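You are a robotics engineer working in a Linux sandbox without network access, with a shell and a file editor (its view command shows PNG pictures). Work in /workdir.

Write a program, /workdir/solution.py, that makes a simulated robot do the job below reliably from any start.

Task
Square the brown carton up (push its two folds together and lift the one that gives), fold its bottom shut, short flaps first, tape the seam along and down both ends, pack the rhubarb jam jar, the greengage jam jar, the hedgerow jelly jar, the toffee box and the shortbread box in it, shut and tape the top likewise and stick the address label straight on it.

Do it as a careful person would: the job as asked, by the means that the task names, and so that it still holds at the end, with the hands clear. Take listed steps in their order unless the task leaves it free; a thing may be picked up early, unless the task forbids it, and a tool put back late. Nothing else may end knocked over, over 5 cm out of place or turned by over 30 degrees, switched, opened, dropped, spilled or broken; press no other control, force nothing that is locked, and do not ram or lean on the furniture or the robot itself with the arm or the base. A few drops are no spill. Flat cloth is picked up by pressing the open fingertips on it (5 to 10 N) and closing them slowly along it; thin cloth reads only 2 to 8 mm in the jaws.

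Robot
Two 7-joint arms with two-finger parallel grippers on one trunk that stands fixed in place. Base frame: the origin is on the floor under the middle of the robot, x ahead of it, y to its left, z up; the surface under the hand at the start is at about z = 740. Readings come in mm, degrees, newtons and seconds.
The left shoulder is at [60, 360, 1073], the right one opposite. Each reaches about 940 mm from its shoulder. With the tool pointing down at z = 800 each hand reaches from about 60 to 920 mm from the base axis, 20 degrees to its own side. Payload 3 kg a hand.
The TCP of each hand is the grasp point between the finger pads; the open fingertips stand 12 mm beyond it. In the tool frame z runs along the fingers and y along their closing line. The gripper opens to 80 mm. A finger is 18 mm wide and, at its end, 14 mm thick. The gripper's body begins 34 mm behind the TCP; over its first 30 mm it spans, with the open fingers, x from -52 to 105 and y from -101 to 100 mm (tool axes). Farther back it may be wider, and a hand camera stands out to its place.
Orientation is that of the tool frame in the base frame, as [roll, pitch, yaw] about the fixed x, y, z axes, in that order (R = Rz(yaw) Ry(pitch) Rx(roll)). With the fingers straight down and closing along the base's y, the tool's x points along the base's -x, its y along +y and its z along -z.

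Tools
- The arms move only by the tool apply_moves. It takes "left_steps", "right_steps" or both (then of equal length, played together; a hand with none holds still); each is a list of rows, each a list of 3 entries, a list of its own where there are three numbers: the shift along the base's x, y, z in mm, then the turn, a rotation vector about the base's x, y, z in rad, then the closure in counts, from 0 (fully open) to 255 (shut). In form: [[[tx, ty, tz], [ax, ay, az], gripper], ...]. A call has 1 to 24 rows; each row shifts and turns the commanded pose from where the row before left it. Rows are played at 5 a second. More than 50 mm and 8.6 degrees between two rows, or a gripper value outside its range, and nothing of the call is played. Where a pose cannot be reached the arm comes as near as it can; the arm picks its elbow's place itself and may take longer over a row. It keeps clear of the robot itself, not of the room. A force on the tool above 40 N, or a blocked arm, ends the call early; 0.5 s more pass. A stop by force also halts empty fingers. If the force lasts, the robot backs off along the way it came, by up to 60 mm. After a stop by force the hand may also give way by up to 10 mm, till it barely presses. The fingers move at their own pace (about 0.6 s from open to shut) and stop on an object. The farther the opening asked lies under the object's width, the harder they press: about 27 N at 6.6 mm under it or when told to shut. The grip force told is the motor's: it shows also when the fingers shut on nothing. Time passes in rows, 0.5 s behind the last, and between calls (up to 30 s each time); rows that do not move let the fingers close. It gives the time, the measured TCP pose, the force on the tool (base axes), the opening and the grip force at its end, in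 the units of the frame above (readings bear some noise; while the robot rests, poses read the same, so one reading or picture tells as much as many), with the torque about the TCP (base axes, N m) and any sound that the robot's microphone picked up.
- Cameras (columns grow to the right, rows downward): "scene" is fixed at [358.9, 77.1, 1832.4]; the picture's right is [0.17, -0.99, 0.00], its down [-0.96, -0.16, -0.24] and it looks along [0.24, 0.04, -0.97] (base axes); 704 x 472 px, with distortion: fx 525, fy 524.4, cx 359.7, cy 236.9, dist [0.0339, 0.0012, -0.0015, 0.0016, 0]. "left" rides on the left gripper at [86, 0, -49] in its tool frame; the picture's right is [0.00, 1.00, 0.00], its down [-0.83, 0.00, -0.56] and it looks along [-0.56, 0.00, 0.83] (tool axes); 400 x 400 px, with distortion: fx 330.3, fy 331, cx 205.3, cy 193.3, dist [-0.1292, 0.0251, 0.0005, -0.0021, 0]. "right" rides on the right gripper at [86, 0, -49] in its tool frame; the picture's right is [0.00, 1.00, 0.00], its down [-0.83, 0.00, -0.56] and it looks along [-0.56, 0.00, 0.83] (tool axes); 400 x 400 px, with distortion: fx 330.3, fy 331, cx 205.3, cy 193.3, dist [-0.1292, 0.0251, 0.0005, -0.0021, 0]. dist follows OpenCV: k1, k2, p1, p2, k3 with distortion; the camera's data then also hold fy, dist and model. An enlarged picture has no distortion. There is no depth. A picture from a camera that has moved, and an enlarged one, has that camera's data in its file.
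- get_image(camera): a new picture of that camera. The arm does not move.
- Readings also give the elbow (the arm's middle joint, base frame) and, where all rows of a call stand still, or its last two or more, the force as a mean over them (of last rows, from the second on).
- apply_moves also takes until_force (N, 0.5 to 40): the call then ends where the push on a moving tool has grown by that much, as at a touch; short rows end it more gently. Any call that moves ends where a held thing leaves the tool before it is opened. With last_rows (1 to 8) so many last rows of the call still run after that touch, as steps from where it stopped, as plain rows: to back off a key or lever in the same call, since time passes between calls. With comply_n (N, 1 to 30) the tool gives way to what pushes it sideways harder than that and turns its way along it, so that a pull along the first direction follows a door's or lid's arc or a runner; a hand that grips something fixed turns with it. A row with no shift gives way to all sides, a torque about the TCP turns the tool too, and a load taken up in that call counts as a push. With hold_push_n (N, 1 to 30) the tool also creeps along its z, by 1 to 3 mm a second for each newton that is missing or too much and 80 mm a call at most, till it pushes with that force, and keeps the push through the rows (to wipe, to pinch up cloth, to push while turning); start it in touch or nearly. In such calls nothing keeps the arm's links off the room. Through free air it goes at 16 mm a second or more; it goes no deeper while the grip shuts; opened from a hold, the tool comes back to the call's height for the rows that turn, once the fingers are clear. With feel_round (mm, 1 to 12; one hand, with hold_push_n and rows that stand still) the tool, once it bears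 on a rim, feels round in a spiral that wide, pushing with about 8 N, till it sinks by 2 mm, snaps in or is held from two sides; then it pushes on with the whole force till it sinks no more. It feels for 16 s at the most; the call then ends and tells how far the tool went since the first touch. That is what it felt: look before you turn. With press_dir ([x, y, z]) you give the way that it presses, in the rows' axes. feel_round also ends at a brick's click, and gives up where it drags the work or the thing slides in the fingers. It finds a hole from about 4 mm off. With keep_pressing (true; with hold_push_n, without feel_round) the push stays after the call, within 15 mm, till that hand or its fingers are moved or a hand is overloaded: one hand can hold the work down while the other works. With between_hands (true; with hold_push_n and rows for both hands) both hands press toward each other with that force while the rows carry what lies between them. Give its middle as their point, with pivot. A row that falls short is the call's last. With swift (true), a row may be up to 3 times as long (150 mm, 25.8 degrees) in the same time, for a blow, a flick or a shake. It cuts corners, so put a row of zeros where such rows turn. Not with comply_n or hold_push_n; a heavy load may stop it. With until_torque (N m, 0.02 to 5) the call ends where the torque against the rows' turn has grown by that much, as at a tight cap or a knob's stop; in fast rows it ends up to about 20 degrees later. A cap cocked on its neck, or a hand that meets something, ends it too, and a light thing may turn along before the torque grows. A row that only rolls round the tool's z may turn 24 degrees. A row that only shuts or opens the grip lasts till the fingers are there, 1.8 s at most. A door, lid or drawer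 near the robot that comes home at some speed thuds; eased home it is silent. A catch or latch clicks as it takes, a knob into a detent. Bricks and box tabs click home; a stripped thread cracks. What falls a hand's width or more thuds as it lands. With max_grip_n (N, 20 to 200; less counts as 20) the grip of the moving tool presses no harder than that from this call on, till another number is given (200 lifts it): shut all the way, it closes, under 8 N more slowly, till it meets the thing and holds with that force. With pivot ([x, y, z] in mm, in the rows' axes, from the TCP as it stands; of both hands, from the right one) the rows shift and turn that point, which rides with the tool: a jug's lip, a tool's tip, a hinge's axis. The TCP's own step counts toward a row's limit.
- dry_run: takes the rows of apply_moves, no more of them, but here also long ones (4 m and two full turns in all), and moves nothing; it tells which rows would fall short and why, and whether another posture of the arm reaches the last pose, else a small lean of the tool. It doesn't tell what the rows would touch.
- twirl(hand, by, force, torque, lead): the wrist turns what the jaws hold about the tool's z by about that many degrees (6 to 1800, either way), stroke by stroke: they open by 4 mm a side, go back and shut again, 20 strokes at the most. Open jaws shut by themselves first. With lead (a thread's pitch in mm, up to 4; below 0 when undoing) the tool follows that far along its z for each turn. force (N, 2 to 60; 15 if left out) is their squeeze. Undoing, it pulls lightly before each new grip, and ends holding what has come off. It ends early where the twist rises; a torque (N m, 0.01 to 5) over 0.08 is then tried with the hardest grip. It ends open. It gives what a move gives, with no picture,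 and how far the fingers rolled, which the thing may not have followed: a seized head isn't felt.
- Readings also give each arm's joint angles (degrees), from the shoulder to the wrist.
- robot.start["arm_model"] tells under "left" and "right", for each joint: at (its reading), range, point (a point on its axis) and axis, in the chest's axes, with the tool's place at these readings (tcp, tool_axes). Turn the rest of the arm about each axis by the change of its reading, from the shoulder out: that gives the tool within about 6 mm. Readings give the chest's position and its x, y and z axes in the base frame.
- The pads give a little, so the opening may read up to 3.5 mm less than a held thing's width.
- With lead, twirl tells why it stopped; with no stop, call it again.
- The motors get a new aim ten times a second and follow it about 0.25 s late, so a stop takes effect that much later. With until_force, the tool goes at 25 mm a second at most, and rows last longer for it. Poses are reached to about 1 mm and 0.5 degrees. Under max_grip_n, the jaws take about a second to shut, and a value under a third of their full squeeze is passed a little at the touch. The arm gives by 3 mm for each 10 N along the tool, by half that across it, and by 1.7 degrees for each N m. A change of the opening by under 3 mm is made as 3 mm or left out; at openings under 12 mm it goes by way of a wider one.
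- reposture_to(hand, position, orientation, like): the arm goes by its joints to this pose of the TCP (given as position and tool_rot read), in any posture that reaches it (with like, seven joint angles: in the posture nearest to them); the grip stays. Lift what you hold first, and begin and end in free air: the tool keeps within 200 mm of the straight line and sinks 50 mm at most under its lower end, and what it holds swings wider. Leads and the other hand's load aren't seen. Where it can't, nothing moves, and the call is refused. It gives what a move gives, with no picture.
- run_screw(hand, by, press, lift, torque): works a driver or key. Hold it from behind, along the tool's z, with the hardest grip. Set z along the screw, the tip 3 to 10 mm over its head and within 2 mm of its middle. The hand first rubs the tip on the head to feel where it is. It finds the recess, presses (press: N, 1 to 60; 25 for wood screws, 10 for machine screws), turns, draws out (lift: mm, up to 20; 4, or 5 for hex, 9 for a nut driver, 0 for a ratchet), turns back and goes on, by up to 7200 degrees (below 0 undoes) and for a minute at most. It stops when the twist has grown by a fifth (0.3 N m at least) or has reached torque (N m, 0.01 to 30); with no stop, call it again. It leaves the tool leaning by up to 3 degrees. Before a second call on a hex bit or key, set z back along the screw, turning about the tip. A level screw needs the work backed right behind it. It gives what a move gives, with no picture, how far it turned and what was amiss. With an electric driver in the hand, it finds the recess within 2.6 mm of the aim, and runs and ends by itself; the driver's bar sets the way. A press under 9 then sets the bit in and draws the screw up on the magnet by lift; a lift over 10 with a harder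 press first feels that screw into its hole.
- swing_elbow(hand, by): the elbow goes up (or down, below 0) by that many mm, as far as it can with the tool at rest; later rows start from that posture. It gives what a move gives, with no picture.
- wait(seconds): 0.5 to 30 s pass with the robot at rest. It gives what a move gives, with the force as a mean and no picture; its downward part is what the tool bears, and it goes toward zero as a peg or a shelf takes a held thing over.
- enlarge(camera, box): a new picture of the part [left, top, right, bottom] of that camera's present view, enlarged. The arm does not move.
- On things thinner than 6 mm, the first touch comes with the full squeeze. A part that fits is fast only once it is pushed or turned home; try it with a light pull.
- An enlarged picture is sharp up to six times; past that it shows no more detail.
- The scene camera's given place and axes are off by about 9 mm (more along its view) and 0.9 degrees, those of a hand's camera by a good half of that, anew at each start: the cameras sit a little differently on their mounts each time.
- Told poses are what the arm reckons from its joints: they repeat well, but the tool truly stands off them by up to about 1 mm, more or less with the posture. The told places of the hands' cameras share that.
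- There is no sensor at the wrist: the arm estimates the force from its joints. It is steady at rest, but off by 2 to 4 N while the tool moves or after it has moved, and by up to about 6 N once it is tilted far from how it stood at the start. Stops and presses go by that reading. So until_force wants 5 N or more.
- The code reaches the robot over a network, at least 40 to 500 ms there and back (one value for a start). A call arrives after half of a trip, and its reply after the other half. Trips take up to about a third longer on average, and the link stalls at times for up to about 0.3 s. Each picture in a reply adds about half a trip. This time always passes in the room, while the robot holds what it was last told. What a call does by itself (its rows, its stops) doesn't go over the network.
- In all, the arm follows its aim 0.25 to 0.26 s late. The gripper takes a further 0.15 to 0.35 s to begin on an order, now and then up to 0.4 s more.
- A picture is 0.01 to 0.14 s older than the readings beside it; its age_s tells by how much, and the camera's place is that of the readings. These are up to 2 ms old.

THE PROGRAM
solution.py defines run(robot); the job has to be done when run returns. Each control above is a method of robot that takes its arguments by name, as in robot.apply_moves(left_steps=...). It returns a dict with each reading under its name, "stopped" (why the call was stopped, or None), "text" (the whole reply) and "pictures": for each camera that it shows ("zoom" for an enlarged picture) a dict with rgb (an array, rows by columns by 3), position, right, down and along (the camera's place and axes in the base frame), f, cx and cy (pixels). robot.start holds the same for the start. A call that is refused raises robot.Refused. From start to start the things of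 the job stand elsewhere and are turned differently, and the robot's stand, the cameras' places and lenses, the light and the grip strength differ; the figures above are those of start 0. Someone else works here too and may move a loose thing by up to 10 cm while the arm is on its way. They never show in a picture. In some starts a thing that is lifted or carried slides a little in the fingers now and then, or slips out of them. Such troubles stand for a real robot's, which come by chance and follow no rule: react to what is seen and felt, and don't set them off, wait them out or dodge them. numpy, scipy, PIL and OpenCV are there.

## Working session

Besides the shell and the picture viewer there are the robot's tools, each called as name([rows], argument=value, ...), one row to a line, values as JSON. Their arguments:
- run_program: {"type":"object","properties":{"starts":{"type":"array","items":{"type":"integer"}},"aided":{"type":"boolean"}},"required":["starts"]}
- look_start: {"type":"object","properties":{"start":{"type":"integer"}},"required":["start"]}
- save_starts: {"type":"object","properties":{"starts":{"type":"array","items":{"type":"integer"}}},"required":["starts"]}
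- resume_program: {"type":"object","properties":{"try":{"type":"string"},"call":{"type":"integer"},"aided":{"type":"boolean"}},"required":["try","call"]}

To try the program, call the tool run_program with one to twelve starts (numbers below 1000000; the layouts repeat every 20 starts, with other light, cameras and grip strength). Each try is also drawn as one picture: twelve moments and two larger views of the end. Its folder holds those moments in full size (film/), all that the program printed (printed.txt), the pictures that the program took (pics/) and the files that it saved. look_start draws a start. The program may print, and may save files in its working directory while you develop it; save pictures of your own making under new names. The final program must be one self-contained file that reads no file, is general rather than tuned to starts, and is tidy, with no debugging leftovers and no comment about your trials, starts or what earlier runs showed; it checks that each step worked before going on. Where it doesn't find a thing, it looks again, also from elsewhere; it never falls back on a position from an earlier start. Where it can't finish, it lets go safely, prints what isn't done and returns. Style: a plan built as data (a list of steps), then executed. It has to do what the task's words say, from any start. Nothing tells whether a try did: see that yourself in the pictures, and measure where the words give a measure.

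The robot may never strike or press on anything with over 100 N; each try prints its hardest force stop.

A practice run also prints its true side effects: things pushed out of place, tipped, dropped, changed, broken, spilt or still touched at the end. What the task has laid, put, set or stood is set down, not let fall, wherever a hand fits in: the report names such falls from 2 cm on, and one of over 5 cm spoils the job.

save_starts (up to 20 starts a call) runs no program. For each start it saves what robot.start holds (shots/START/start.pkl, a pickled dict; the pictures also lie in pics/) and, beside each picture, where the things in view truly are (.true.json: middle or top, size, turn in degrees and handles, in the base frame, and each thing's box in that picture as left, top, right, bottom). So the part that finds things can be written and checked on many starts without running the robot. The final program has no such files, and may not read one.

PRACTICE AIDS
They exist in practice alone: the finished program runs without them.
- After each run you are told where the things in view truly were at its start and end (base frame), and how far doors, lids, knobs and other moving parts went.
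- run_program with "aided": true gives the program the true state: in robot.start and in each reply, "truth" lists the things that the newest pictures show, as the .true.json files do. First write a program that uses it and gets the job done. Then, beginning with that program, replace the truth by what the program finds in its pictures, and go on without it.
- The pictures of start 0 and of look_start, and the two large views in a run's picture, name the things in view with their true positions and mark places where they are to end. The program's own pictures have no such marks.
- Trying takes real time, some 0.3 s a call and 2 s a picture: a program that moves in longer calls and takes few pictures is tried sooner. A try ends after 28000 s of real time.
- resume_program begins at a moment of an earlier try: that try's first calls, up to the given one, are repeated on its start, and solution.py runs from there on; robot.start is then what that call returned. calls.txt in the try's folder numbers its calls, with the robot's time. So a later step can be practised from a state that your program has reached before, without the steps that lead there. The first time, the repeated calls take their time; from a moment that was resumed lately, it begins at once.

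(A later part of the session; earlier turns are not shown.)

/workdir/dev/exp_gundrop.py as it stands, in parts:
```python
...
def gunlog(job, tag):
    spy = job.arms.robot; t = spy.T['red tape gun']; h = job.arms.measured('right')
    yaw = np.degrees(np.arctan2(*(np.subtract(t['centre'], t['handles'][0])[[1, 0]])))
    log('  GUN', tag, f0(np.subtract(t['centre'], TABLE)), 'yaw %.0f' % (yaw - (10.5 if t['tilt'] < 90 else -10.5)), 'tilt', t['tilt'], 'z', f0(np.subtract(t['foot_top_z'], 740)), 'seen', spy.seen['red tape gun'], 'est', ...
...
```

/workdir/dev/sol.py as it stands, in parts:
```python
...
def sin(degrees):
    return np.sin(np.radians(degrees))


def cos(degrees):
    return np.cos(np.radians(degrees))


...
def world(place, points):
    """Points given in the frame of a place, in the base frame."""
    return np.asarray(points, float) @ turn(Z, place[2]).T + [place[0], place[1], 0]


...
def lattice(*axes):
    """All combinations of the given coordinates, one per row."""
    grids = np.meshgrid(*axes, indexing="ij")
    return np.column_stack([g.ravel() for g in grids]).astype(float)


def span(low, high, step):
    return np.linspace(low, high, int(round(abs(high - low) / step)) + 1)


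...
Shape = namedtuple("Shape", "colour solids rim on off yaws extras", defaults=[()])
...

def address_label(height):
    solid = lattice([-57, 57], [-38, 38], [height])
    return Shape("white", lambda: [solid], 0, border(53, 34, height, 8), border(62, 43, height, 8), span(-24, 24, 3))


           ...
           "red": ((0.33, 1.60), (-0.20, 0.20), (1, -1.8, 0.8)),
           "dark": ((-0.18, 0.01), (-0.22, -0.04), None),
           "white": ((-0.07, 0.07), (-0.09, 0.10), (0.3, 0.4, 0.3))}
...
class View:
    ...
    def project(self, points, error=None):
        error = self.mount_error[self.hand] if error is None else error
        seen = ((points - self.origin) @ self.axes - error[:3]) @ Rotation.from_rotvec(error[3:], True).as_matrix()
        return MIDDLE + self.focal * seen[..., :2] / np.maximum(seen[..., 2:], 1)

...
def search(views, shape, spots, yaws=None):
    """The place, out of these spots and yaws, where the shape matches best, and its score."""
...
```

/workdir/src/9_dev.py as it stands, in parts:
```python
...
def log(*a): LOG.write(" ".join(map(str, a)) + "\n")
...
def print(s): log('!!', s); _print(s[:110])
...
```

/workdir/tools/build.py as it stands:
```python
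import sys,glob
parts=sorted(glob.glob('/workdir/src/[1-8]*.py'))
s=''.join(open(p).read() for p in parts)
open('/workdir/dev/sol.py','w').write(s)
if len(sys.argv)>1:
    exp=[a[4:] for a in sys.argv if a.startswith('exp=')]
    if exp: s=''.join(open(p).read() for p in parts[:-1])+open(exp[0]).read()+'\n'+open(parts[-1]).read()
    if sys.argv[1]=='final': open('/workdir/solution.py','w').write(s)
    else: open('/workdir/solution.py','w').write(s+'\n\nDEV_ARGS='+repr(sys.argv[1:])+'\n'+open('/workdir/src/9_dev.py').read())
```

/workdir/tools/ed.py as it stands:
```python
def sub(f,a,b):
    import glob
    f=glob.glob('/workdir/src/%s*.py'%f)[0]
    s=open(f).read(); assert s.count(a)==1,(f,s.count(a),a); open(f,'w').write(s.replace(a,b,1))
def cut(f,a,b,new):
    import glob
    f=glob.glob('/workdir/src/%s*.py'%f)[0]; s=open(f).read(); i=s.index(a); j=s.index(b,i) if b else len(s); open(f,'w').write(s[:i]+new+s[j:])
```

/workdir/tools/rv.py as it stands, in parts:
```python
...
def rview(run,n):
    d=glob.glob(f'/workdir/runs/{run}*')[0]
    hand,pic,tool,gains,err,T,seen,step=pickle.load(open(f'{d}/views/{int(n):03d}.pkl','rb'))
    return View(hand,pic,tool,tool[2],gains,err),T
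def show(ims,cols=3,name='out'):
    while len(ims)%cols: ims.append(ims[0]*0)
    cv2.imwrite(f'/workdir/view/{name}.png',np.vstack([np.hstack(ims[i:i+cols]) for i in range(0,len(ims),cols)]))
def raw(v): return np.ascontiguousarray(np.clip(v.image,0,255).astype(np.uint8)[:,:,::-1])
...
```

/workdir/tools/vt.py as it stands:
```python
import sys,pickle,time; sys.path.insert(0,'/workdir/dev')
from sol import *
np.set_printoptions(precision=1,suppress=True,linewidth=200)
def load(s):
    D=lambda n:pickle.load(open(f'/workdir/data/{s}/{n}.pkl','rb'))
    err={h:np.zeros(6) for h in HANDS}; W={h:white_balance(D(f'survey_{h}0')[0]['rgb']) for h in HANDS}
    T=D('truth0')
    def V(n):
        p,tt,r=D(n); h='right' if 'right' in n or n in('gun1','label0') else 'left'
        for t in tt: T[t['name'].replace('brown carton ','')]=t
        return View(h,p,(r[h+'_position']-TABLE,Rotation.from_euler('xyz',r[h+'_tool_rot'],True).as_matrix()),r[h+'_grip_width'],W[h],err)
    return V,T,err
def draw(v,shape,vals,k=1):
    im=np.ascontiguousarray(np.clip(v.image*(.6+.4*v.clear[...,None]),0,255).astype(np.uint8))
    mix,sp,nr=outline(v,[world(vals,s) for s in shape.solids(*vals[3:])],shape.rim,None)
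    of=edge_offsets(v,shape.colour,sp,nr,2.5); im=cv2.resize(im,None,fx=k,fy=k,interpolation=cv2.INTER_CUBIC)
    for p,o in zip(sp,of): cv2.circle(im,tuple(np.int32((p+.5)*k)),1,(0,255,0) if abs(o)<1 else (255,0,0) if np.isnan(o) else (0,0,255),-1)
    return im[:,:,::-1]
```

```bash
cd /workdir; for s in 55 56 81 70; do echo "--- $s"; grep -E "GUN|HANG|DRAG|DROP|search|!!|== 11" runs/085_start$s/log.txt | cut -c1-200; done
```

```text
--- 55
== 11 tape the bottom @163 t=402 
  DROP 25 552,-195,244 stopped in row 17 (right hand): the held thing left the tool
  GUN overlook 582,-199,29 yaw 2 tilt 0 z 0,58 seen 170 est [ 579.8 -177.6    2.4]
   search 31 [ 377.9 -143.1 -162. ] 0.48
   search 16 [ 370. -127. -156.] 0.62
!! the tape gun does not lie flat on the table
  GUN overlook 582,-199,29 yaw 2 tilt 0 z 0,58 seen 170 est [ 579.8 -177.6    2.4]
   search 31 [ 377.9 -143.1 -162. ] 0.48
   search 16 [ 362. -111. -162.] 0.62
!! the tape gun does not lie flat on the table
  GUN overlook 582,-199,29 yaw 2 tilt 0 z 0,58 seen 170 est [ 579.8 -177.6    2.4]
   search 31 [ 377.9 -143.1 -162. ] 0.48
   search 16 [ 362. -127. -156.] 0.62
!! the tape gun does not lie flat on the table
--- 56
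== 11 tape the bottom @154 t=382 
  DROP 27 695,-126,366 dropped for the test
  GUN overlook 727,-127,282 yaw 12 tilt 91 z 119,445 seen 169 est [ 724.2 -111.7   -4.3]
   search 31 [ 780.7   25.5 -132. ] 0.97
   search 16 [900.2 161.9  42. ] 0.89
!! the tape gun lies where it cannot be taken
  GUN overlook 727,-127,282 yaw 12 tilt 91 z 119,445 seen 169 est [ 779.    29.2 -130.8]
   search 31 [ 780.7   25.5 -132. ] 1.00
   search 16 [900.2 161.9  42. ] 0.89
!! the tape gun lies where it cannot be taken
  GUN overlook 727,-127,282 yaw 12 tilt 91 z 119,445 seen 169 est [ 779.5   28.9 -130.8]
   search 31 [ 780.7   25.5 -132. ] 1.00
   search 16 [908.2 169.9  42. ] 0.89
!! the tape gun lies where it cannot be taken
--- 81
== 11 tape the bottom @174 t=418 
  DROP 24 624,-138,341 dropped for the test
  GUN overlook 665,-135,297 yaw 18 tilt 95 z 130,464 seen 189 est [ 645.9 -114.3   16.6]
   search 31 [ 868.  -110.9 -162. ] 0.51
   search 16 [ 868.  -110.9 -150. ] 0.54
!! the tape gun does not lie flat on the table
  GUN overlook 665,-135,297 yaw 18 tilt 95 z 130,464 seen 189 est [ 645.9 -114.3   16.6]
   search 31 [ 868.  -110.9 -162. ] 0.52
   search 16 [ 868.  -110.9 -150. ] 0.57
!! the tape gun does not lie flat on the table
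  GUN overlook 665,-135,297 yaw 18 tilt 95 z 130,464 seen 189 est [ 645.9 -114.3   16.6]
   search 31 [ 868.   -94.9 -168. ] 0.51
   search 16 [ 868.  -110.9 -150. ] 0.54
!! the tape gun does not lie flat on the table
--- 70
== 11 tape the bottom @169 t=445 
  DROP 41 710,75,302 dropped for the test
  GUN overlook 648,-284,319 yaw 11 tilt 90 z 201,437 seen 177 est [737.6  91.5   0.5]
   search 31 [ 904.2   22.  -150. ] 0.26
   search 16 [ 864.3   22.  -144. ] 0.46
!! the tape gun does not lie flat on the table
  GUN overlook 648,-284,319 yaw 11 tilt 90 z 201,437 seen 177 est [737.6  91.5   0.5]
   search 31 [ 912.2   -2.1 -132. ] 0.27
   search 16 [ 856.4   30.  -150. ] 0.38
!! the tape gun does not lie flat on the table
  GUN overlook 648,-284,319 yaw 11 tilt 90 z 201,437 seen 177 est [737.6  91.5   0.5]
   search 31 [ 912.2   -2.1 -132. ] 0.27
   search 16 [ 872.3   14.  -138. ] 0.38
!! the tape gun does not lie flat on the table
```

```bash
cd /workdir; cat tools/rv.py | head -40; ls runs/085_start55/views | tail -8; ls runs/085_start56/views | tail -4;  ls runs/085_start81/views | tail -4; ls runs/085_start70/views | tail -4; ls runs/085_start55/film; grep -A14 "== 11" runs/085_start55/log.txt | cut -c1-260
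```

```text
import sys,glob; sys.path.insert(0,'/workdir/tools')
from vt import *
def rview(run,n):
    d=glob.glob(f'/workdir/runs/{run}*')[0]
    hand,pic,tool,gains,err,T,seen,step=pickle.load(open(f'{d}/views/{int(n):03d}.pkl','rb'))
    return View(hand,pic,tool,tool[2],gains,err),T
def show(ims,cols=3,name='out'):
    while len(ims)%cols: ims.append(ims[0]*0)
    cv2.imwrite(f'/workdir/view/{name}.png',np.vstack([np.hstack(ims[i:i+cols]) for i in range(0,len(ims),cols)]))
def raw(v): return np.ascontiguousarray(np.clip(v.image,0,255).astype(np.uint8)[:,:,::-1])
if __name__=='__main__': show([raw(rview(sys.argv[1],n)[0]) for n in sys.argv[2:]],min(3,len(sys.argv)-2))
156.pkl
166.pkl
177.pkl
179.pkl
181.pkl
183.pkl
185.pkl
187.pkl
182.pkl
184.pkl
186.pkl
188.pkl
202.pkl
204.pkl
206.pkl
208.pkl
191.pkl
193.pkl
195.pkl
197.pkl
00_0s.png
01_19s.png
02_50s.png
03_67s.png
04_92s.png
05_111s.png
06_142s.png
07_171s.png
08_240s.png
09_283s.png
10_391s.png
11_441s.png
== 11 tape the bottom @163 t=402 
164 hold_shut:1308 appl |l 456,112,196 F-1,1,18 w49 q6,-2,27,143,1,39,30 (545,192,871 y179.0 t90) Bb90 Bw91 Fb90 Lb90 Rb90 Rw89  
165 take_gun:1556 appl |r 553,-216,179 F1,-0,1 w80 q7,8,10,134,-2,38,17 (545,192,871 y179.0 t90) Bb90 Bw91 Fb90 Lb90 Rb90 Rw89  
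   fit red [ 573. -204.    0.] -> [ 580.6 -199.4    2.4] [72]
167 grip_handle:1433 appl |r 544,-218,76 F3,0,1 w80 q10,20,6,136,-5,24,17 (545,193,871 y179.0 t90) Bb90 Bw91 Fb90 Lb90 Rb90 Rw89  
168 grip_handle:1434 appl |r 543,-218,30 F1,-1,0 w80 q11,27,4,135,-6,18,18 (545,193,871 y179.0 t90) Bb90 Bw91 Fb90 Lb90 Rb90 Rw89  
169 grip_handle:1435 appl |r 553,-218,29 F0,0,1 w32 q11,28,4,133,-6,19,18 (545,193,871 y179.0 t90) Bb90 Bw91 Fb90 Lb90 Rb90 Rw89  
170 shut_on_handle:1424 appl |r 553,-218,29 F1,-0,0 w22g32 q11,28,4,133,-6,19,18 <red  -30,17,0 t0> (545,193,871 y179.0 t90) Bb90 Bw91 Fb90 Lb90 Rb90 Rw89  
171 cutplay:1855 appl |r 552,-195,244 F1,0,3 w0g24 q-16,10,16,132,74,71,-50 (543,197,871 y-179.0 t90) Bb88 Bw92 Fb88 Lb90 Rb90 Rw88 ['heard: thud'] stopped in row 17 (right hand): the held thing left the tool; the commanded pose is now the measured one
  DROP 25 552,-195,244 stopped in row 17 (right hand): the held thing left the tool
172 free_hand:1933 appl |r 552,-194,330 F1,0,4 w0g24 q-17,-0,16,131,72,76,-40 (543,197,871 y-179.0 t90) Bb88 Bw92 Fb88 Lb90 Rb90 Rw88  
173 free_hand:1934 repo |r 553,-216,330 F0,-1,0 w0g24 q-1,-6,17,125,2,60,12 (543,197,871 y-179.0 t90) Bb88 Bw92 Fb88 Lb90 Rb90 Rw88  
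174 free_hand:1941 appl |r 554,-217,330 F0,-1,-0 w80 q-1,-6,17,125,2,60,12 (543,197,871 y-179.0 t90) Bb88 Bw92 Fb88 Lb90 Rb90 Rw88  
175 free_hand:1942 appl |r 554,-217,330 F-0,-1,0 w80 q-1,-6,17,125,2,60,12 (543,197,871 y-179.0 t90) Bb88 Bw92 Fb88 Lb90 Rb90 Rw88  
176 overlook:677 appl |r 422,-250,583 F1,1,0 w80 q-1,-14,12,94,8,120,13 (543,197,871 y-179.0 t90) Bb88 Bw92 Fb88 Lb90 Rb90 Rw88  
```

```bash
cd /workdir; rm -f view/out.png; python3 - <<'EOF'
import sys; sys.path.insert(0,'/workdir/tools')
from rv import *
ims=[]
for r,ns in (('085_start55',(177,179)),('085_start56',(182,184)),('085_start81',(202,204)),('085_start70',(191,193))):
    for n in ns:
        im=raw(rview(r,n)[0]); cv2.putText(im,f'{r[-2:]} {n}',(5,20),0,0.7,(0,0,255),2); ims.append(im)
show(ims,4)
EOF
```

```text
(no output)
```

View /workdir/view/out.png

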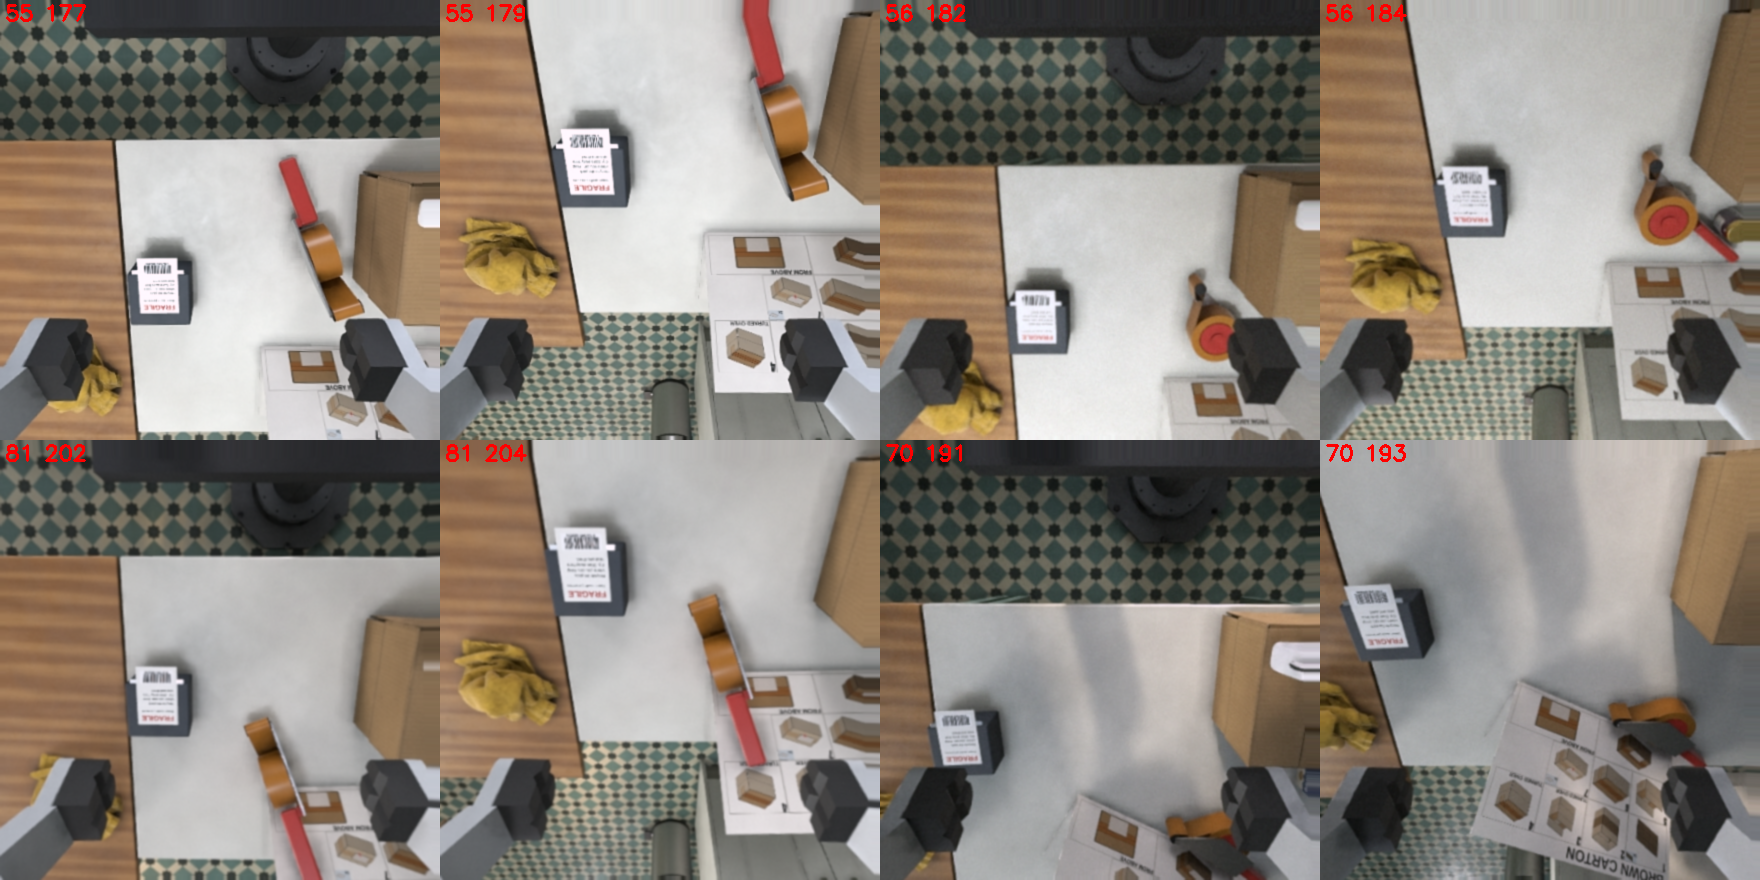

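```bash
cd /workdir; grep -l "tape the bottom" runs/*/log.txt | wc -l; for f in runs/*/log.txt; do n=$(grep -c "carry_gun\|cutplay" $f); if grep -q "== 11" $f; then echo "$(dirname $f | cut -c6-) steps: $(grep -E '^== ' $f | tail -1 | cut -c1-30) | takes $(grep -cE '(grip_handle|shut_on_handle|take_gun).* w2[12]g' $f) | $(grep -E '^!!' $f | grep -E 'left the tool|slipped|turned in' | cut -c4-60 | tr '\n' ';')"; fi; done
```

```text
64
054_start3 steps: == 11 tape the bottom @163 t=3 | takes 0 | 
055_start3 steps: == 26 stick the label on @398  | takes 0 | 
057_start4 steps: == 22 fold the long top flaps  | takes 0 | 
061_start0 steps: == 28 clear the hands @449 t=1 | takes 0 | 
061_start1 steps: == 11 tape the bottom @255 t=5 | takes 0 | clear the work spot: stopped in row 5 (left hand): the he;
061_start4 steps: == 28 clear the hands @624 t=1 | takes 0 | clear the work spot: stopped in row 4 (left hand): the he;
063_start45 steps: == 26 stick the label on @471  | takes 0 | 
063_start48 steps: == 26 stick the label on @443  | takes 0 | 
063_start59 steps: == 26 stick the label on @467  | takes 0 | tape the top: stopped in row 4 (right hand): the held thi;
069_start42 steps: == 30 clear the hands @452 t=1 | takes 0 | 
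069_start57 steps: == 30 clear the hands @468 t=1 | takes 0 | 
070_start49 steps: == 30 clear the hands @545 t=1 | takes 0 | 
070_start53 steps: == 30 clear the hands @510 t=1 | takes 0 | 
071_start41 steps: == 30 clear the hands @499 t=1 | takes 0 | 
071_start43 steps: == 20 pack the shortbread box  | takes 0 | 
071_start46 steps: == 30 clear the hands @448 t=1 | takes 0 | 
071_start47 steps: == 30 clear the hands @498 t=1 | takes 0 | 
071_start50 steps: == 11 tape the bottom @388 t=9 | takes 0 | 
071_start51 steps: == 30 clear the hands @452 t=1 | takes 0 | 
071_start54 steps: == 30 clear the hands @468 t=1 | takes 0 | 
072_start50 steps: == 11 tape the bottom @177 t=4 | takes 0 | 
073_start50 steps: == 11 tape the bottom @177 t=4 | takes 0 | 
074_start50 steps: == 13 check the bottom tape @2 | takes 1 | 
075_start43 steps: == 30 clear the hands @475 t=1 | takes 2 | 
075_start52 steps: == 30 clear the hands @440 t=1 | takes 2 | 
075_start55 steps: == 30 clear the hands @455 t=1 | takes 2 | 
075_start56 steps: == 30 clear the hands @466 t=1 | takes 6 | 
075_start58 steps: == 30 clear the hands @503 t=1 | takes 6 | 
075_start65 steps: == 30 clear the hands @489 t=1 | takes 6 | 
075_start68 steps: == 30 clear the hands @559 t=1 | takes 9 | 
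075_start79 steps: == 30 clear the hands @462 t=1 | takes 2 | 
076_start68 steps: == 13 check the bottom tape @3 | takes 3 | 
077_start68 steps: == 11 tape the bottom @166 t=4 | takes 2 | 
078_start60 steps: == 30 clear the hands @454 t=1 | takes 2 | 
078_start62 steps: == 16 pack the rhubarb jam jar | takes 1 | 
078_start63 steps: == 30 clear the hands @517 t=1 | takes 2 | pack the shortbread box: stopped in row 6 (left hand): th;pack the shortbread box: stopped in row 10 (left hand): t;
078_start64 steps: == 30 clear the hands @454 t=1 | takes 2 | clear the work spot: stopped in row 4 (left hand): the he;
078_start70 steps: == 30 clear the hands @457 t=1 | takes 2 | 
078_start73 steps: == 30 clear the hands @515 t=1 | takes 6 | 
078_start77 steps: == 20 pack the shortbread box  | takes 3 | pack the shortbread box: stopped in row 12 (left hand): t;
078_start78 steps: == 28 press the label down @50 | takes 8 | put the tape gun back: stopped in row 8 (right hand): the;pack the rhubarb jam jar: stopped in row 6 (left hand): t;
082_start81 steps: == 35 clear the hands @499 t=1 | takes 6 | 
082_start82 steps: == 35 clear the hands @474 t=1 | takes 2 | clear the work spot: stopped in row 4 (left hand): the he;
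082_start83 steps: == 35 clear the hands @466 t=1 | takes 2 | 
082_start84 steps: == 28 tape the top @373 t=1022 | takes 2 | tape the top: the gun has turned in the fingers;
082_start93 steps: == 35 clear the hands @536 t=1 | takes 7 | pack the shortbread box: stopped in row 4 (left hand): th;tape the top: stopped in row 12 (right hand): the held th;
082_start97 steps: == 35 clear the hands @484 t=1 | takes 6 | 
082_start98 steps: == 35 clear the hands @520 t=1 | takes 8 | tape the bottom: stopped in row 5 (right hand): the held ;pack the toffee box: stopped in row 5 (left hand): the he;
082_start99 steps: == 11 tape the bottom @293 t=6 | takes 1 | tape the bottom: stopped in row 6 (right hand): the held ;
084_start55 steps: == 11 tape the bottom @180 t=4 | takes 1 | 
084_start56 steps: == 11 tape the bottom @181 t=4 | takes 2 | clear the work spot: stopped in row 5 (left hand): the he;
084_start70 steps: == 11 tape the bottom @187 t=4 | takes 1 | 
084_start81 steps: == 11 tape the bottom @163 t=3 | takes 3 | 
085_start55 steps: == 11 tape the bottom @163 t=4 | takes 1 | 
085_start56 steps: == 11 tape the bottom @154 t=3 | takes 2 | 
085_start70 steps: == 11 tape the bottom @169 t=4 | takes 1 | 
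085_start81 steps: == 11 tape the bottom @174 t=4 | takes 2 | 
```

```bash
cd /workdir; python3 - <<'EOF'
import sys; sys.path.insert(0,'/workdir/tools')
from rv import *
for r,n,pts in (('085_start55',179,[(345,110),(340,130),(360,180),(325,50),(420,150)]),('085_start55',177,[(322,245),(325,265),(400,250),(60,200)]),('085_start81',204,[(275,205),(270,180),(282,230)]),('085_start56',184,[(325,215),(345,240),(345,215)]),('085_start70',193,[(350,268),(330,275)])):
    v=rview(r,n)[0]; L=np.log(v.image+4)
    print(r,n,[(p,round(float(L[p[1],p[0],0]-L[p[1],p[0],1]),2),round(float(L[p[1],p[0],1]-L[p[1],p[0],2]),2)) for p in pts])
EOF
cat src/55_goods.py
```

```text
085_start55 179 [((345, 110), 0.3, 0.33), ((340, 130), 0.39, 0.67), ((360, 180), 0.44, 0.86), ((325, 50), 0.97, 0.04), ((420, 150), 0.22, 0.3)]
085_start55 177 [((322, 245), 0.37, 0.53), ((325, 265), 0.4, 0.66), ((400, 250), 0.21, 0.28), ((60, 200), 0.26, 0.31)]
085_start81 204 [((275, 205), 0.44, 0.82), ((270, 180), 0.43, 0.86), ((282, 230), 0.28, 0.3)]
085_start56 184 [((325, 215), 0.37, 0.68), ((345, 240), 0.43, 0.67), ((345, 215), 0.98, 0.06)]
085_start70 193 [((350, 268), 0.45, 0.79), ((330, 275), 0.43, 0.68)]
# ------------------------------------------------------------------ the goods

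GRIP_DEPTH = 7                              # how far under its top a good is taken
FLOOR = 7                                   # the carton's floor over the table
SPREAD_FLAPS = (-28, -28, -84, -84)

# Styles of grasp: the hand's tilt and, on a box, its skew to the sides, the end toward which it is taken and its roll.
STRAIGHT = [(0, 0, 0, 0)]
TILTED = lattice((0, 15, -15, 25, -25), [0], [0], [0])
AWKWARD = lattice((0, 15, -15, 25, -25, 35, -35), (0, 15, -15, 30, -30), (0, 1, -1), [0])
ROLLED = lattice((0, 15, -15, 25, -25), [0], (0, 1, -1), (20, -20))


def rim(good):
    return ring(good.half, [good.height]) if good.tint else border(good.half, good.width / 2, good.height, 8)


def on_table(job, but=None):
    return [good for good in GOODS if good.name in job.goods and good is not but]


def later(good):
    """The goods that are packed after this one."""
    return GOODS[GOODS.index(good) + 1:]


def slot_place(job, good):
    return np.array([*world(job.carton, [*good.slot, 0])[:2], job.carton[2]])


def on_leaflet(job, margin):
    """Points on the leaning leaflet and its prop, with a margin round it."""
    half = 210 + margin
    up, across = lattice(span(0, 300, 15), span(-half, half, 15)).T
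    return world(job.leaflet, np.vstack([np.column_stack([up * cos(63) - margin, across, up * sin(63)]),
                                         lattice(span(130, 200, 15), [-half, half], span(0, 270, 15))]))


def obstacles(job, goods, packing=False, margin=15, sag=0):
    """Points on the leaflet, on those of the goods that are on the table and, for packing, on the open carton.

    margin is kept round the leaflet; sag is the angle by which a finger may press the long flaps down.
    """
    points = [on_leaflet(job, margin)]
    points += [world(job.goods[good.name], rim(good)) for good in goods if good.name in job.goods]
    if packing or job.packing:
        x, reach, side = lattice(span(-120, 120, 15), span(0, FLAP, 20), (1, -1)).T
        flaps = np.column_stack([x, side * (85 + reach * cos(sag)), 112 - reach * sin(sag)])
        parts = [flaps, border(120, 85, 50), border(120, 85, 112), lattice([-158, 158], span(-82, 82, 15), [175])]
        points.append(world(job.carton if job.packing else job.taping_spot, np.vstack(parts)))
    return np.vstack(points)


def holding(good, place, yaw, tilt=0, skew=0, end=0, roll=0):
    """The pose of the hand round a good at a place."""
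    off_middle = end * (good.half - 12) if end else good.offset
    return Pose(world(place, Z * (good.height - GRIP_DEPTH)) + off_middle * down(yaw)[:, 0],
                down(yaw + skew) @ turn(Y, tilt) @ turn(X, roll), good.width + 18 + 0.7 * abs(skew + roll))


def grasps(good, place, points, styles=TILTED, room=3):
    """All reachable grasps of a good at a place that keep this room to the points."""
    yaws = span(-180, 75, 15) if good.tint else place[2] + np.array([0, 180])
    poses = [holding(good, place, yaw, *style) for yaw in yaws for style in styles if not (good.tint and any(style[1:]))]
    return [pose for pose in poses if reachable("left", pose, room) and reachable("left", backed(pose, 105), room)
            and clearance(pose, points) > room]


def choose_grasp(job, good, liked=-45):
    """A grasp that is as straight as may be, roomy and near the liked yaw, or None."""
    for styles, *leeway in ((TILTED, 15), (TILTED, 5), (TILTED, -5), (AWKWARD, 5), (AWKWARD, -5), (AWKWARD, -20),
                            (ROLLED, 5, 58)):
        points = obstacles(job, on_table(job, good), False, *leeway)
        poses = grasps(good, job.goods[good.name], points, styles)
        if poses:
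            return max(poses, key=lambda grasp: min(clearance(grasp, points), 12) - 400 * grasp.R[2, 2] - grasp.opening
                       - abs(heading("left", grasp) - liked) / 200)
    return None


def carry(job, goal, points, load=None):
    """Take the left hand to the goal at the lowest height that leaves room all the way."""
    for height in span(80 if load else 140, 380, 15):
        way = job.arms.route("left", goal, height)[:3]
        poses = [Pose(a.p + (b.p - a.p) * k, (a if k < 0.5 else b).R, OPEN)
                 for a, b in zip(way, way[1:]) for k in span(0, 1, 1 / 16)]
        if min(clearance(pose, points, load) for pose in poses) > 14:
            break
    job.arms.travel(height, left=goal)


def sight(job, good):
    """Find a good near its last place, but not where another one stands or is packed; returns the picture."""
    taken = np.array([[job.goods.get(other.name, slot_place(job, other))] for other in GOODS if other is not good])
    job.goods[good.name], view = pinpoint(job, "left", good.name, good.shape, job.goods[good.name],
                                          lambda spots: spots[(apart(spots, taken) > 38).all(0)])
    return view


def review_goods(job):
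    """Find all goods on the table again, since one may have fallen or been moved."""
    for good in on_table(job):
        sight(job, good)


def inspect(job, good, liked=-45):
    """Hover over a good till it is seen under the hand; returns the grasp and the picture."""
    for _ in range(4):
        last, grasp = job.goods[good.name], choose_grasp(job, good, liked)
        require(grasp, f"there is no room to take the {good.name}")
        carry(job, backed(grasp, 105), obstacles(job, GOODS))
        view = sight(job, good)
        if near(job.goods[good.name], last, 15, 15):
            return choose_grasp(job, good, heading("left", grasp)) or grasp, view
    raise Trouble(f"the {good.name} does not stay in its place")


def jam_tint(view, place):
    """The colour of a jar's side just under its lid, as log(red / green) and log(green / blue)."""
    toward = view.origin[:2] - place[:2]
    angles, z = lattice(np.degrees(np.arctan2(toward[1], toward[0])) + span(-40, 40, 10), [40, 44, 48]).T
    pixels = view.project(world([*place[:2], 0], np.column_stack([25 * cos(angles), 25 * sin(angles), z])))
    logs = np.log(pick(view.image, pixels) + 4)
    return np.median(logs[:, :2] - logs[:, 1:], axis=0)


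def name_goods(job, attempt):
    """Look at each good from close by and tell the jars apart by their jam."""
    job.arms.reposture("right", aside("right"))
    if attempt:
        review_goods(job)
    views = {good.name: inspect(job, good)[1] for good in GOODS}
    jars = [good for good in GOODS if good.tint]
    seen = [(job.goods[good.name], jam_tint(views[good.name], job.goods[good.name])) for good in jars]
    best = min(itertools.permutations(seen),
               key=lambda order: sum(np.sum((tint - good.tint) ** 2) for good, (_, tint) in zip(jars, order)))
    job.goods.update({good.name: place for good, (place, _) in zip(jars, best)})


def take(job, good, grasp):
    """Close the left hand on a good."""
    arms = job.arms
    carry(job, backed(grasp, 45), obstacles(job, GOODS))
    try:
        arms.drive("left", [grasp], until_force=12)
        require(good.width - 8 < arms.grip("left", SHUT) < grasp.opening - 12, f"the {good.name} is not between the fingers")
    except Trouble:
        arms.drive("left", [opened(arms.aim["left"], grasp.opening), backed(grasp, 105)], step=15)
        raise
    job.held = Held("left", grasp, job.goods[good.name])


def bring(job, good, goal):
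    """Carry the held good to the goal."""
    load = np.hypot(good.half + apart(job.held.pose.p, job.held.place), good.width / 2), good.height - GRIP_DEPTH
    carry(job, goal, obstacles(job, on_table(job, good)), load)
    if job.arms.measured("left").opening < good.width - 8:
        raise Slipped(f"the {good.name} has slipped out")


def in_the_way(job, points, margin=0):
    """Whether any of the points (last axis but one) lies where the carton or a hand is yet to pass low."""
    zones = [(job.taping_spot, 190, 150), (job.taping_spot, 125, 215)]
    if not job.packing:
        zones += [(job.taping_spot, 80, 245), (job.squaring_spot, 165, 215), (job.squaring_spot, 112, 318), (job.squaring_spot, 30, 355)]
        zones += [(job.carton + (job.squaring_spot - job.carton) * k, TUBE + 10, 205) for k in span(0, 1, 0.2)]
    busy = False
    for place, half, left in zones:
        seen = local(place, points)
        busy |= (np.abs(seen[..., 0]) < half + margin) & (seen[..., 1] < left + margin)
    return busy.any(-1)


def handy(job, good):
    """Whether a good can be taken straight from above when its turn comes."""
    return bool(grasps(good, job.goods[good.name], obstacles(job, later(good), packing=True), STRAIGHT))


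def must_move(job, good):
    return not handy(job, good) or not job.packing and in_the_way(job, world(job.goods[good.name], rim(good)))


def parking_place(job, good, grasp):
    """The nearest free place that leaves every good a grasp for its turn, and the pose to set this one down."""
    here, others = job.goods[good.name], on_table(job, good)
    staying = [other for other in others if not must_move(job, other)]
    needs = [grasps(other, job.goods[other.name], obstacles(job, staying))
             or grasps(other, job.goods[other.name], obstacles(job, staying, margin=-5), AWKWARD)
             for other in others if other not in staying]
    needs += [grasps(other, job.goods[other.name],
                     obstacles(job, [one for one in later(other) if one is not good], packing=True), STRAIGHT)
              for other in staying if good in later(other)]
    now, then = obstacles(job, others), obstacles(job, later(good), packing=True)
    spots = lattice(span(job.front + 20, 880, 6), span(job.left_edge - 620, job.left_edge - 20, 6), [0])
    neighbours, places = cKDTree(now[:, :2]), []
    unrolled = Pose(grasp.p - here * [1, 1, 0], frame(grasp.R[2, 0] * grasp.R[:, 0] - Z, x=grasp.R[:, 0]), grasp.opening)
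    for yaw in [here[2]] if good.tint else [here[2], 0, 90]:
        rims = spots[:, None] + world((0, 0, yaw), rim(good))
        free = ((rims[..., 0] > job.front).all(1) & (rims[..., 1] < job.left_edge).all(1)
                & ~in_the_way(job, rims, 5) & (neighbours.query(rims[..., :2])[0].min(1) > 14))
        places += [spot + [0, 0, yaw] for spot in spots[free]]
    for place in sorted(places, key=lambda place: apart(place, here)):
        if (all(any(clearance(pose, world(place, rim(good))) > 8 for pose in need) for need in needs if need)
                and grasps(good, place, then, STRAIGHT, 8)):
            for twist in (0, 45, -45, 90, -90, 135, -135, 180) if good.tint else place[2] - here[2] + span(0, 180, 180):
                goal = at((*place[:2], twist), unrolled)
                if reachable("left", goal) and reachable("left", raised(goal, 150)) and clearance(goal, now) > 6:
                    return place, opened(goal, SHUT)
    raise Trouble(f"there is no free place for the {good.name}")


def set_aside(job, good, grasp, perch=0):
    """Move a good that stands this high over the table to a parking place."""
    arms = job.arms
    place, goal = parking_place(job, good, moved(grasp, -perch * Z))
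    take(job, good, grasp)
    bring(job, good, moved(goal, 20 * Z))
    arms.set_down("left", moved(goal, Z / 2))
    job.goods[good.name], job.held = place, None
    arms.grip("left", grasp.opening)
    arms.drive("left", [backed(arms.aim["left"], 60)], step=20)
    inspect(job, good, heading("left", goal))


def make_room(job, attempt, goods=GOODS):
    """Set goods aside till none of these stands where the carton and the hands will go, or is hard to take."""
    if attempt:
        review_goods(job)
    for _ in range(3 * len(GOODS)):
        waiting = np.array([job.goods[good.name] for good in goods if must_move(job, good)])
        if not len(waiting):
            return
        distance = {good.name: apart(waiting, job.goods[good.name]).min() for good in on_table(job)}
        free = [good for good in on_table(job) if distance[good.name] < 160 and choose_grasp(job, good)]
        require(free, "there is no room to take the goods")
        good = min(free, key=lambda good: (distance[good.name], -job.goods[good.name][1]))
        set_aside(job, good, inspect(job, good)[0])
    raise Trouble("the goods do not stay out of the way")


def take_off_carton(job, good):
    """If a good has fallen on the left flap or on the packed goods, set it back on the table."""
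    views, spots = [], around(beside(job.carton, 60), 120, 5)
    for pose in vantages("left", world(job.carton, [0, 70, 140]), 20, 330):
        job.arms.travel(300, left=pose)
        views.append(job.arms.look("left"))
    guess, score, perch = max(((*search(views, perched(good.shape, perch), spots), perch) for perch in span(60, 110, 10)),
                              key=lambda found: found[1])
    if score > 0.7:
        *place, perch = fit(views, perched(good.shape, perch), [*guess, perch], [10, 10, 0.01 if good.tint else 8, 10])[0]
        job.goods[good.name] = np.array(place)
        poses = grasps(good._replace(height=good.height + perch), place, obstacles(job, on_table(job, good)))
        require(poses, f"there is no room to take the {good.name}")
        set_aside(job, good, min(poses, key=lambda pose: pose.R[2, 2] + abs(heading("left", pose) + 45) / 1e4), perch)


def pack(job, attempt, good):
    """Set a good down in its slot, with the hand's camera toward the middle of the carton."""
    arms = job.arms
    if attempt and apart(job.goods[good.name], job.carton) < 260:
        take_off_carton(job, good)
    make_room(job, attempt, [good])
    if attempt:
        locate_carton(job, standing_carton(UPRIGHT, SPREAD_FLAPS), hands=["left"])
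    yaw = job.carton[2] - (180 if good.slot[0] < 0 else 0)
    grasp = inspect(job, good, yaw)[0]
    require(handy(job, good), f"the {good.name} stands where it is hard to take")
    take(job, good, grasp)
    goal = opened(holding(good, slot_place(job, good), yaw), SHUT)
    bring(job, good, raised(goal, 200))
    with contextlib.suppress(Slipped):
        arms.drive("left", [raised(goal, 135)], step=20)
        arms.drive("left", [raised(goal, 72)], until_force=15)
    del job.goods[good.name]
    job.held = None
    arms.grip("left", good.width + 5)
    arms.drive("left", [raised(arms.aim["left"], 245)], step=20)
    arms.grip("left", OPEN)


def check_packed(job, attempt, good):
    """The good's top has to show in its slot."""
    slot = slot_place(job, good)
    if attempt:
        job.arms.travel(245, left=camera_pose(world(slot, 60 * Z), -60 * attempt, 10, 300))
    score = search([job.arms.look("left")], perched(good.shape, FLOOR), around(slot, 15 + 6 * attempt, 3), [slot[2]])[1]
    require(score > 0.3, f"the {good.name} is not in its slot")
```

```bash
cd /workdir; cat > /tmp/e2.py <<'EOF'
import sys; sys.path.insert(0,'/workdir/tools')
from ed import *
sub('30','''           "dark": ((''','''           "tape": ((0.32, 0.75), (0.48, 1.40), None),
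           "dark": ((''')
sub('20','''def address_label(height):''','''def upright_roll():
    """The top of the roll, round its middle, when the gun stands on its edge."""
    def arc(sideways):
        angles, y = lattice(span(-60, 60, 15), sideways).T
        return np.column_stack([55 * sin(angles), y, 60 + 55 * cos(angles)])
    return Shape("tape", None, 0, arc([-14, 0, 14]), arc([-36, 36]), span(-90, 80, 10))


def address_label(height):''')
EOF
python3 /tmp/e2.py; python3 tools/build.py; cat > /tmp/t2.py <<'EOF'
import sys; sys.path.insert(0,'/workdir/tools')
from rv import *
import time
ims=[]
for r,ns in (('085_start55',(177,179)),('085_start81',(202,204)),('084_start81',(205,207)),('084_start81',(212,214)),('084_start81',(219,221)),('085_start70',(191,193)),('084_start70',(208,210)),('085_start56',(182,184)),('084_start56',(206,208)),('084_start55',(209,211))):
    vs=[rview(r,n) for n in ns]; T=vs[-1][1]['red tape gun']; vs=[v[0] for v in vs]
    spots=lattice(span(300,900,8),span(-500,150,8)); sh=upright_roll()
    g,s=search(vs,sh,spots); print(r,T['centre'],T['yaw'],T['tilt'],g,'%.2f'%s)
    im=raw(vs[1])
    for pts,c in ((sh.on,(0,255,0)),(sh.off,(255,0,0))):
        for p in vs[1].project(world(g,pts)): cv2.circle(im,(int(p[0]),int(p[1])),1,c,-1)
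    cv2.putText(im,f'{r} {s:.2f}',(5,20),0,0.7,(0,0,255),2); ims.append(im)
show(ims,4)
EOF
rm -f view/out.png; python3 /tmp/t2.py
```

```text
085_start55 [582.0, -199.0, 769.0] 2.0 0 [612.  -42.6  20. ] 0.94
085_start81 [665.0, -135.0, 1037.0] 10.0 95 [ 668. -171.   20.] 0.98
084_start81 [553.0, -161.0, 893.0] -45.0 90 [ 556. -171.   80.] 0.74
084_start81 [568.0, -107.0, 789.0] -101.0 90 [ 556.  -154.9   80. ] 0.70
084_start81 [552.0, -115.0, 789.0] -96.0 90 [ 548. -163.   80.] 0.74
085_start70 [648.0, -284.0, 1059.0] 0.0 90 [844.  -58.6 -90. ] 0.82
084_start70 [648.0, -286.0, 1058.0] 0.0 90 [828.  -10.5  10. ] 1.00
085_start56 [727.0, -127.0, 1022.0] 4.0 91 [740.  -18.5 -50. ] 0.49
084_start56 [616.0, -21.0, 767.0] 9.0 176 [644.  -74.7  10. ] 0.33
084_start55 [628.0, -118.0, 769.0] -135.0 0 [ 596.  -122.8  -10. ] 0.22
```

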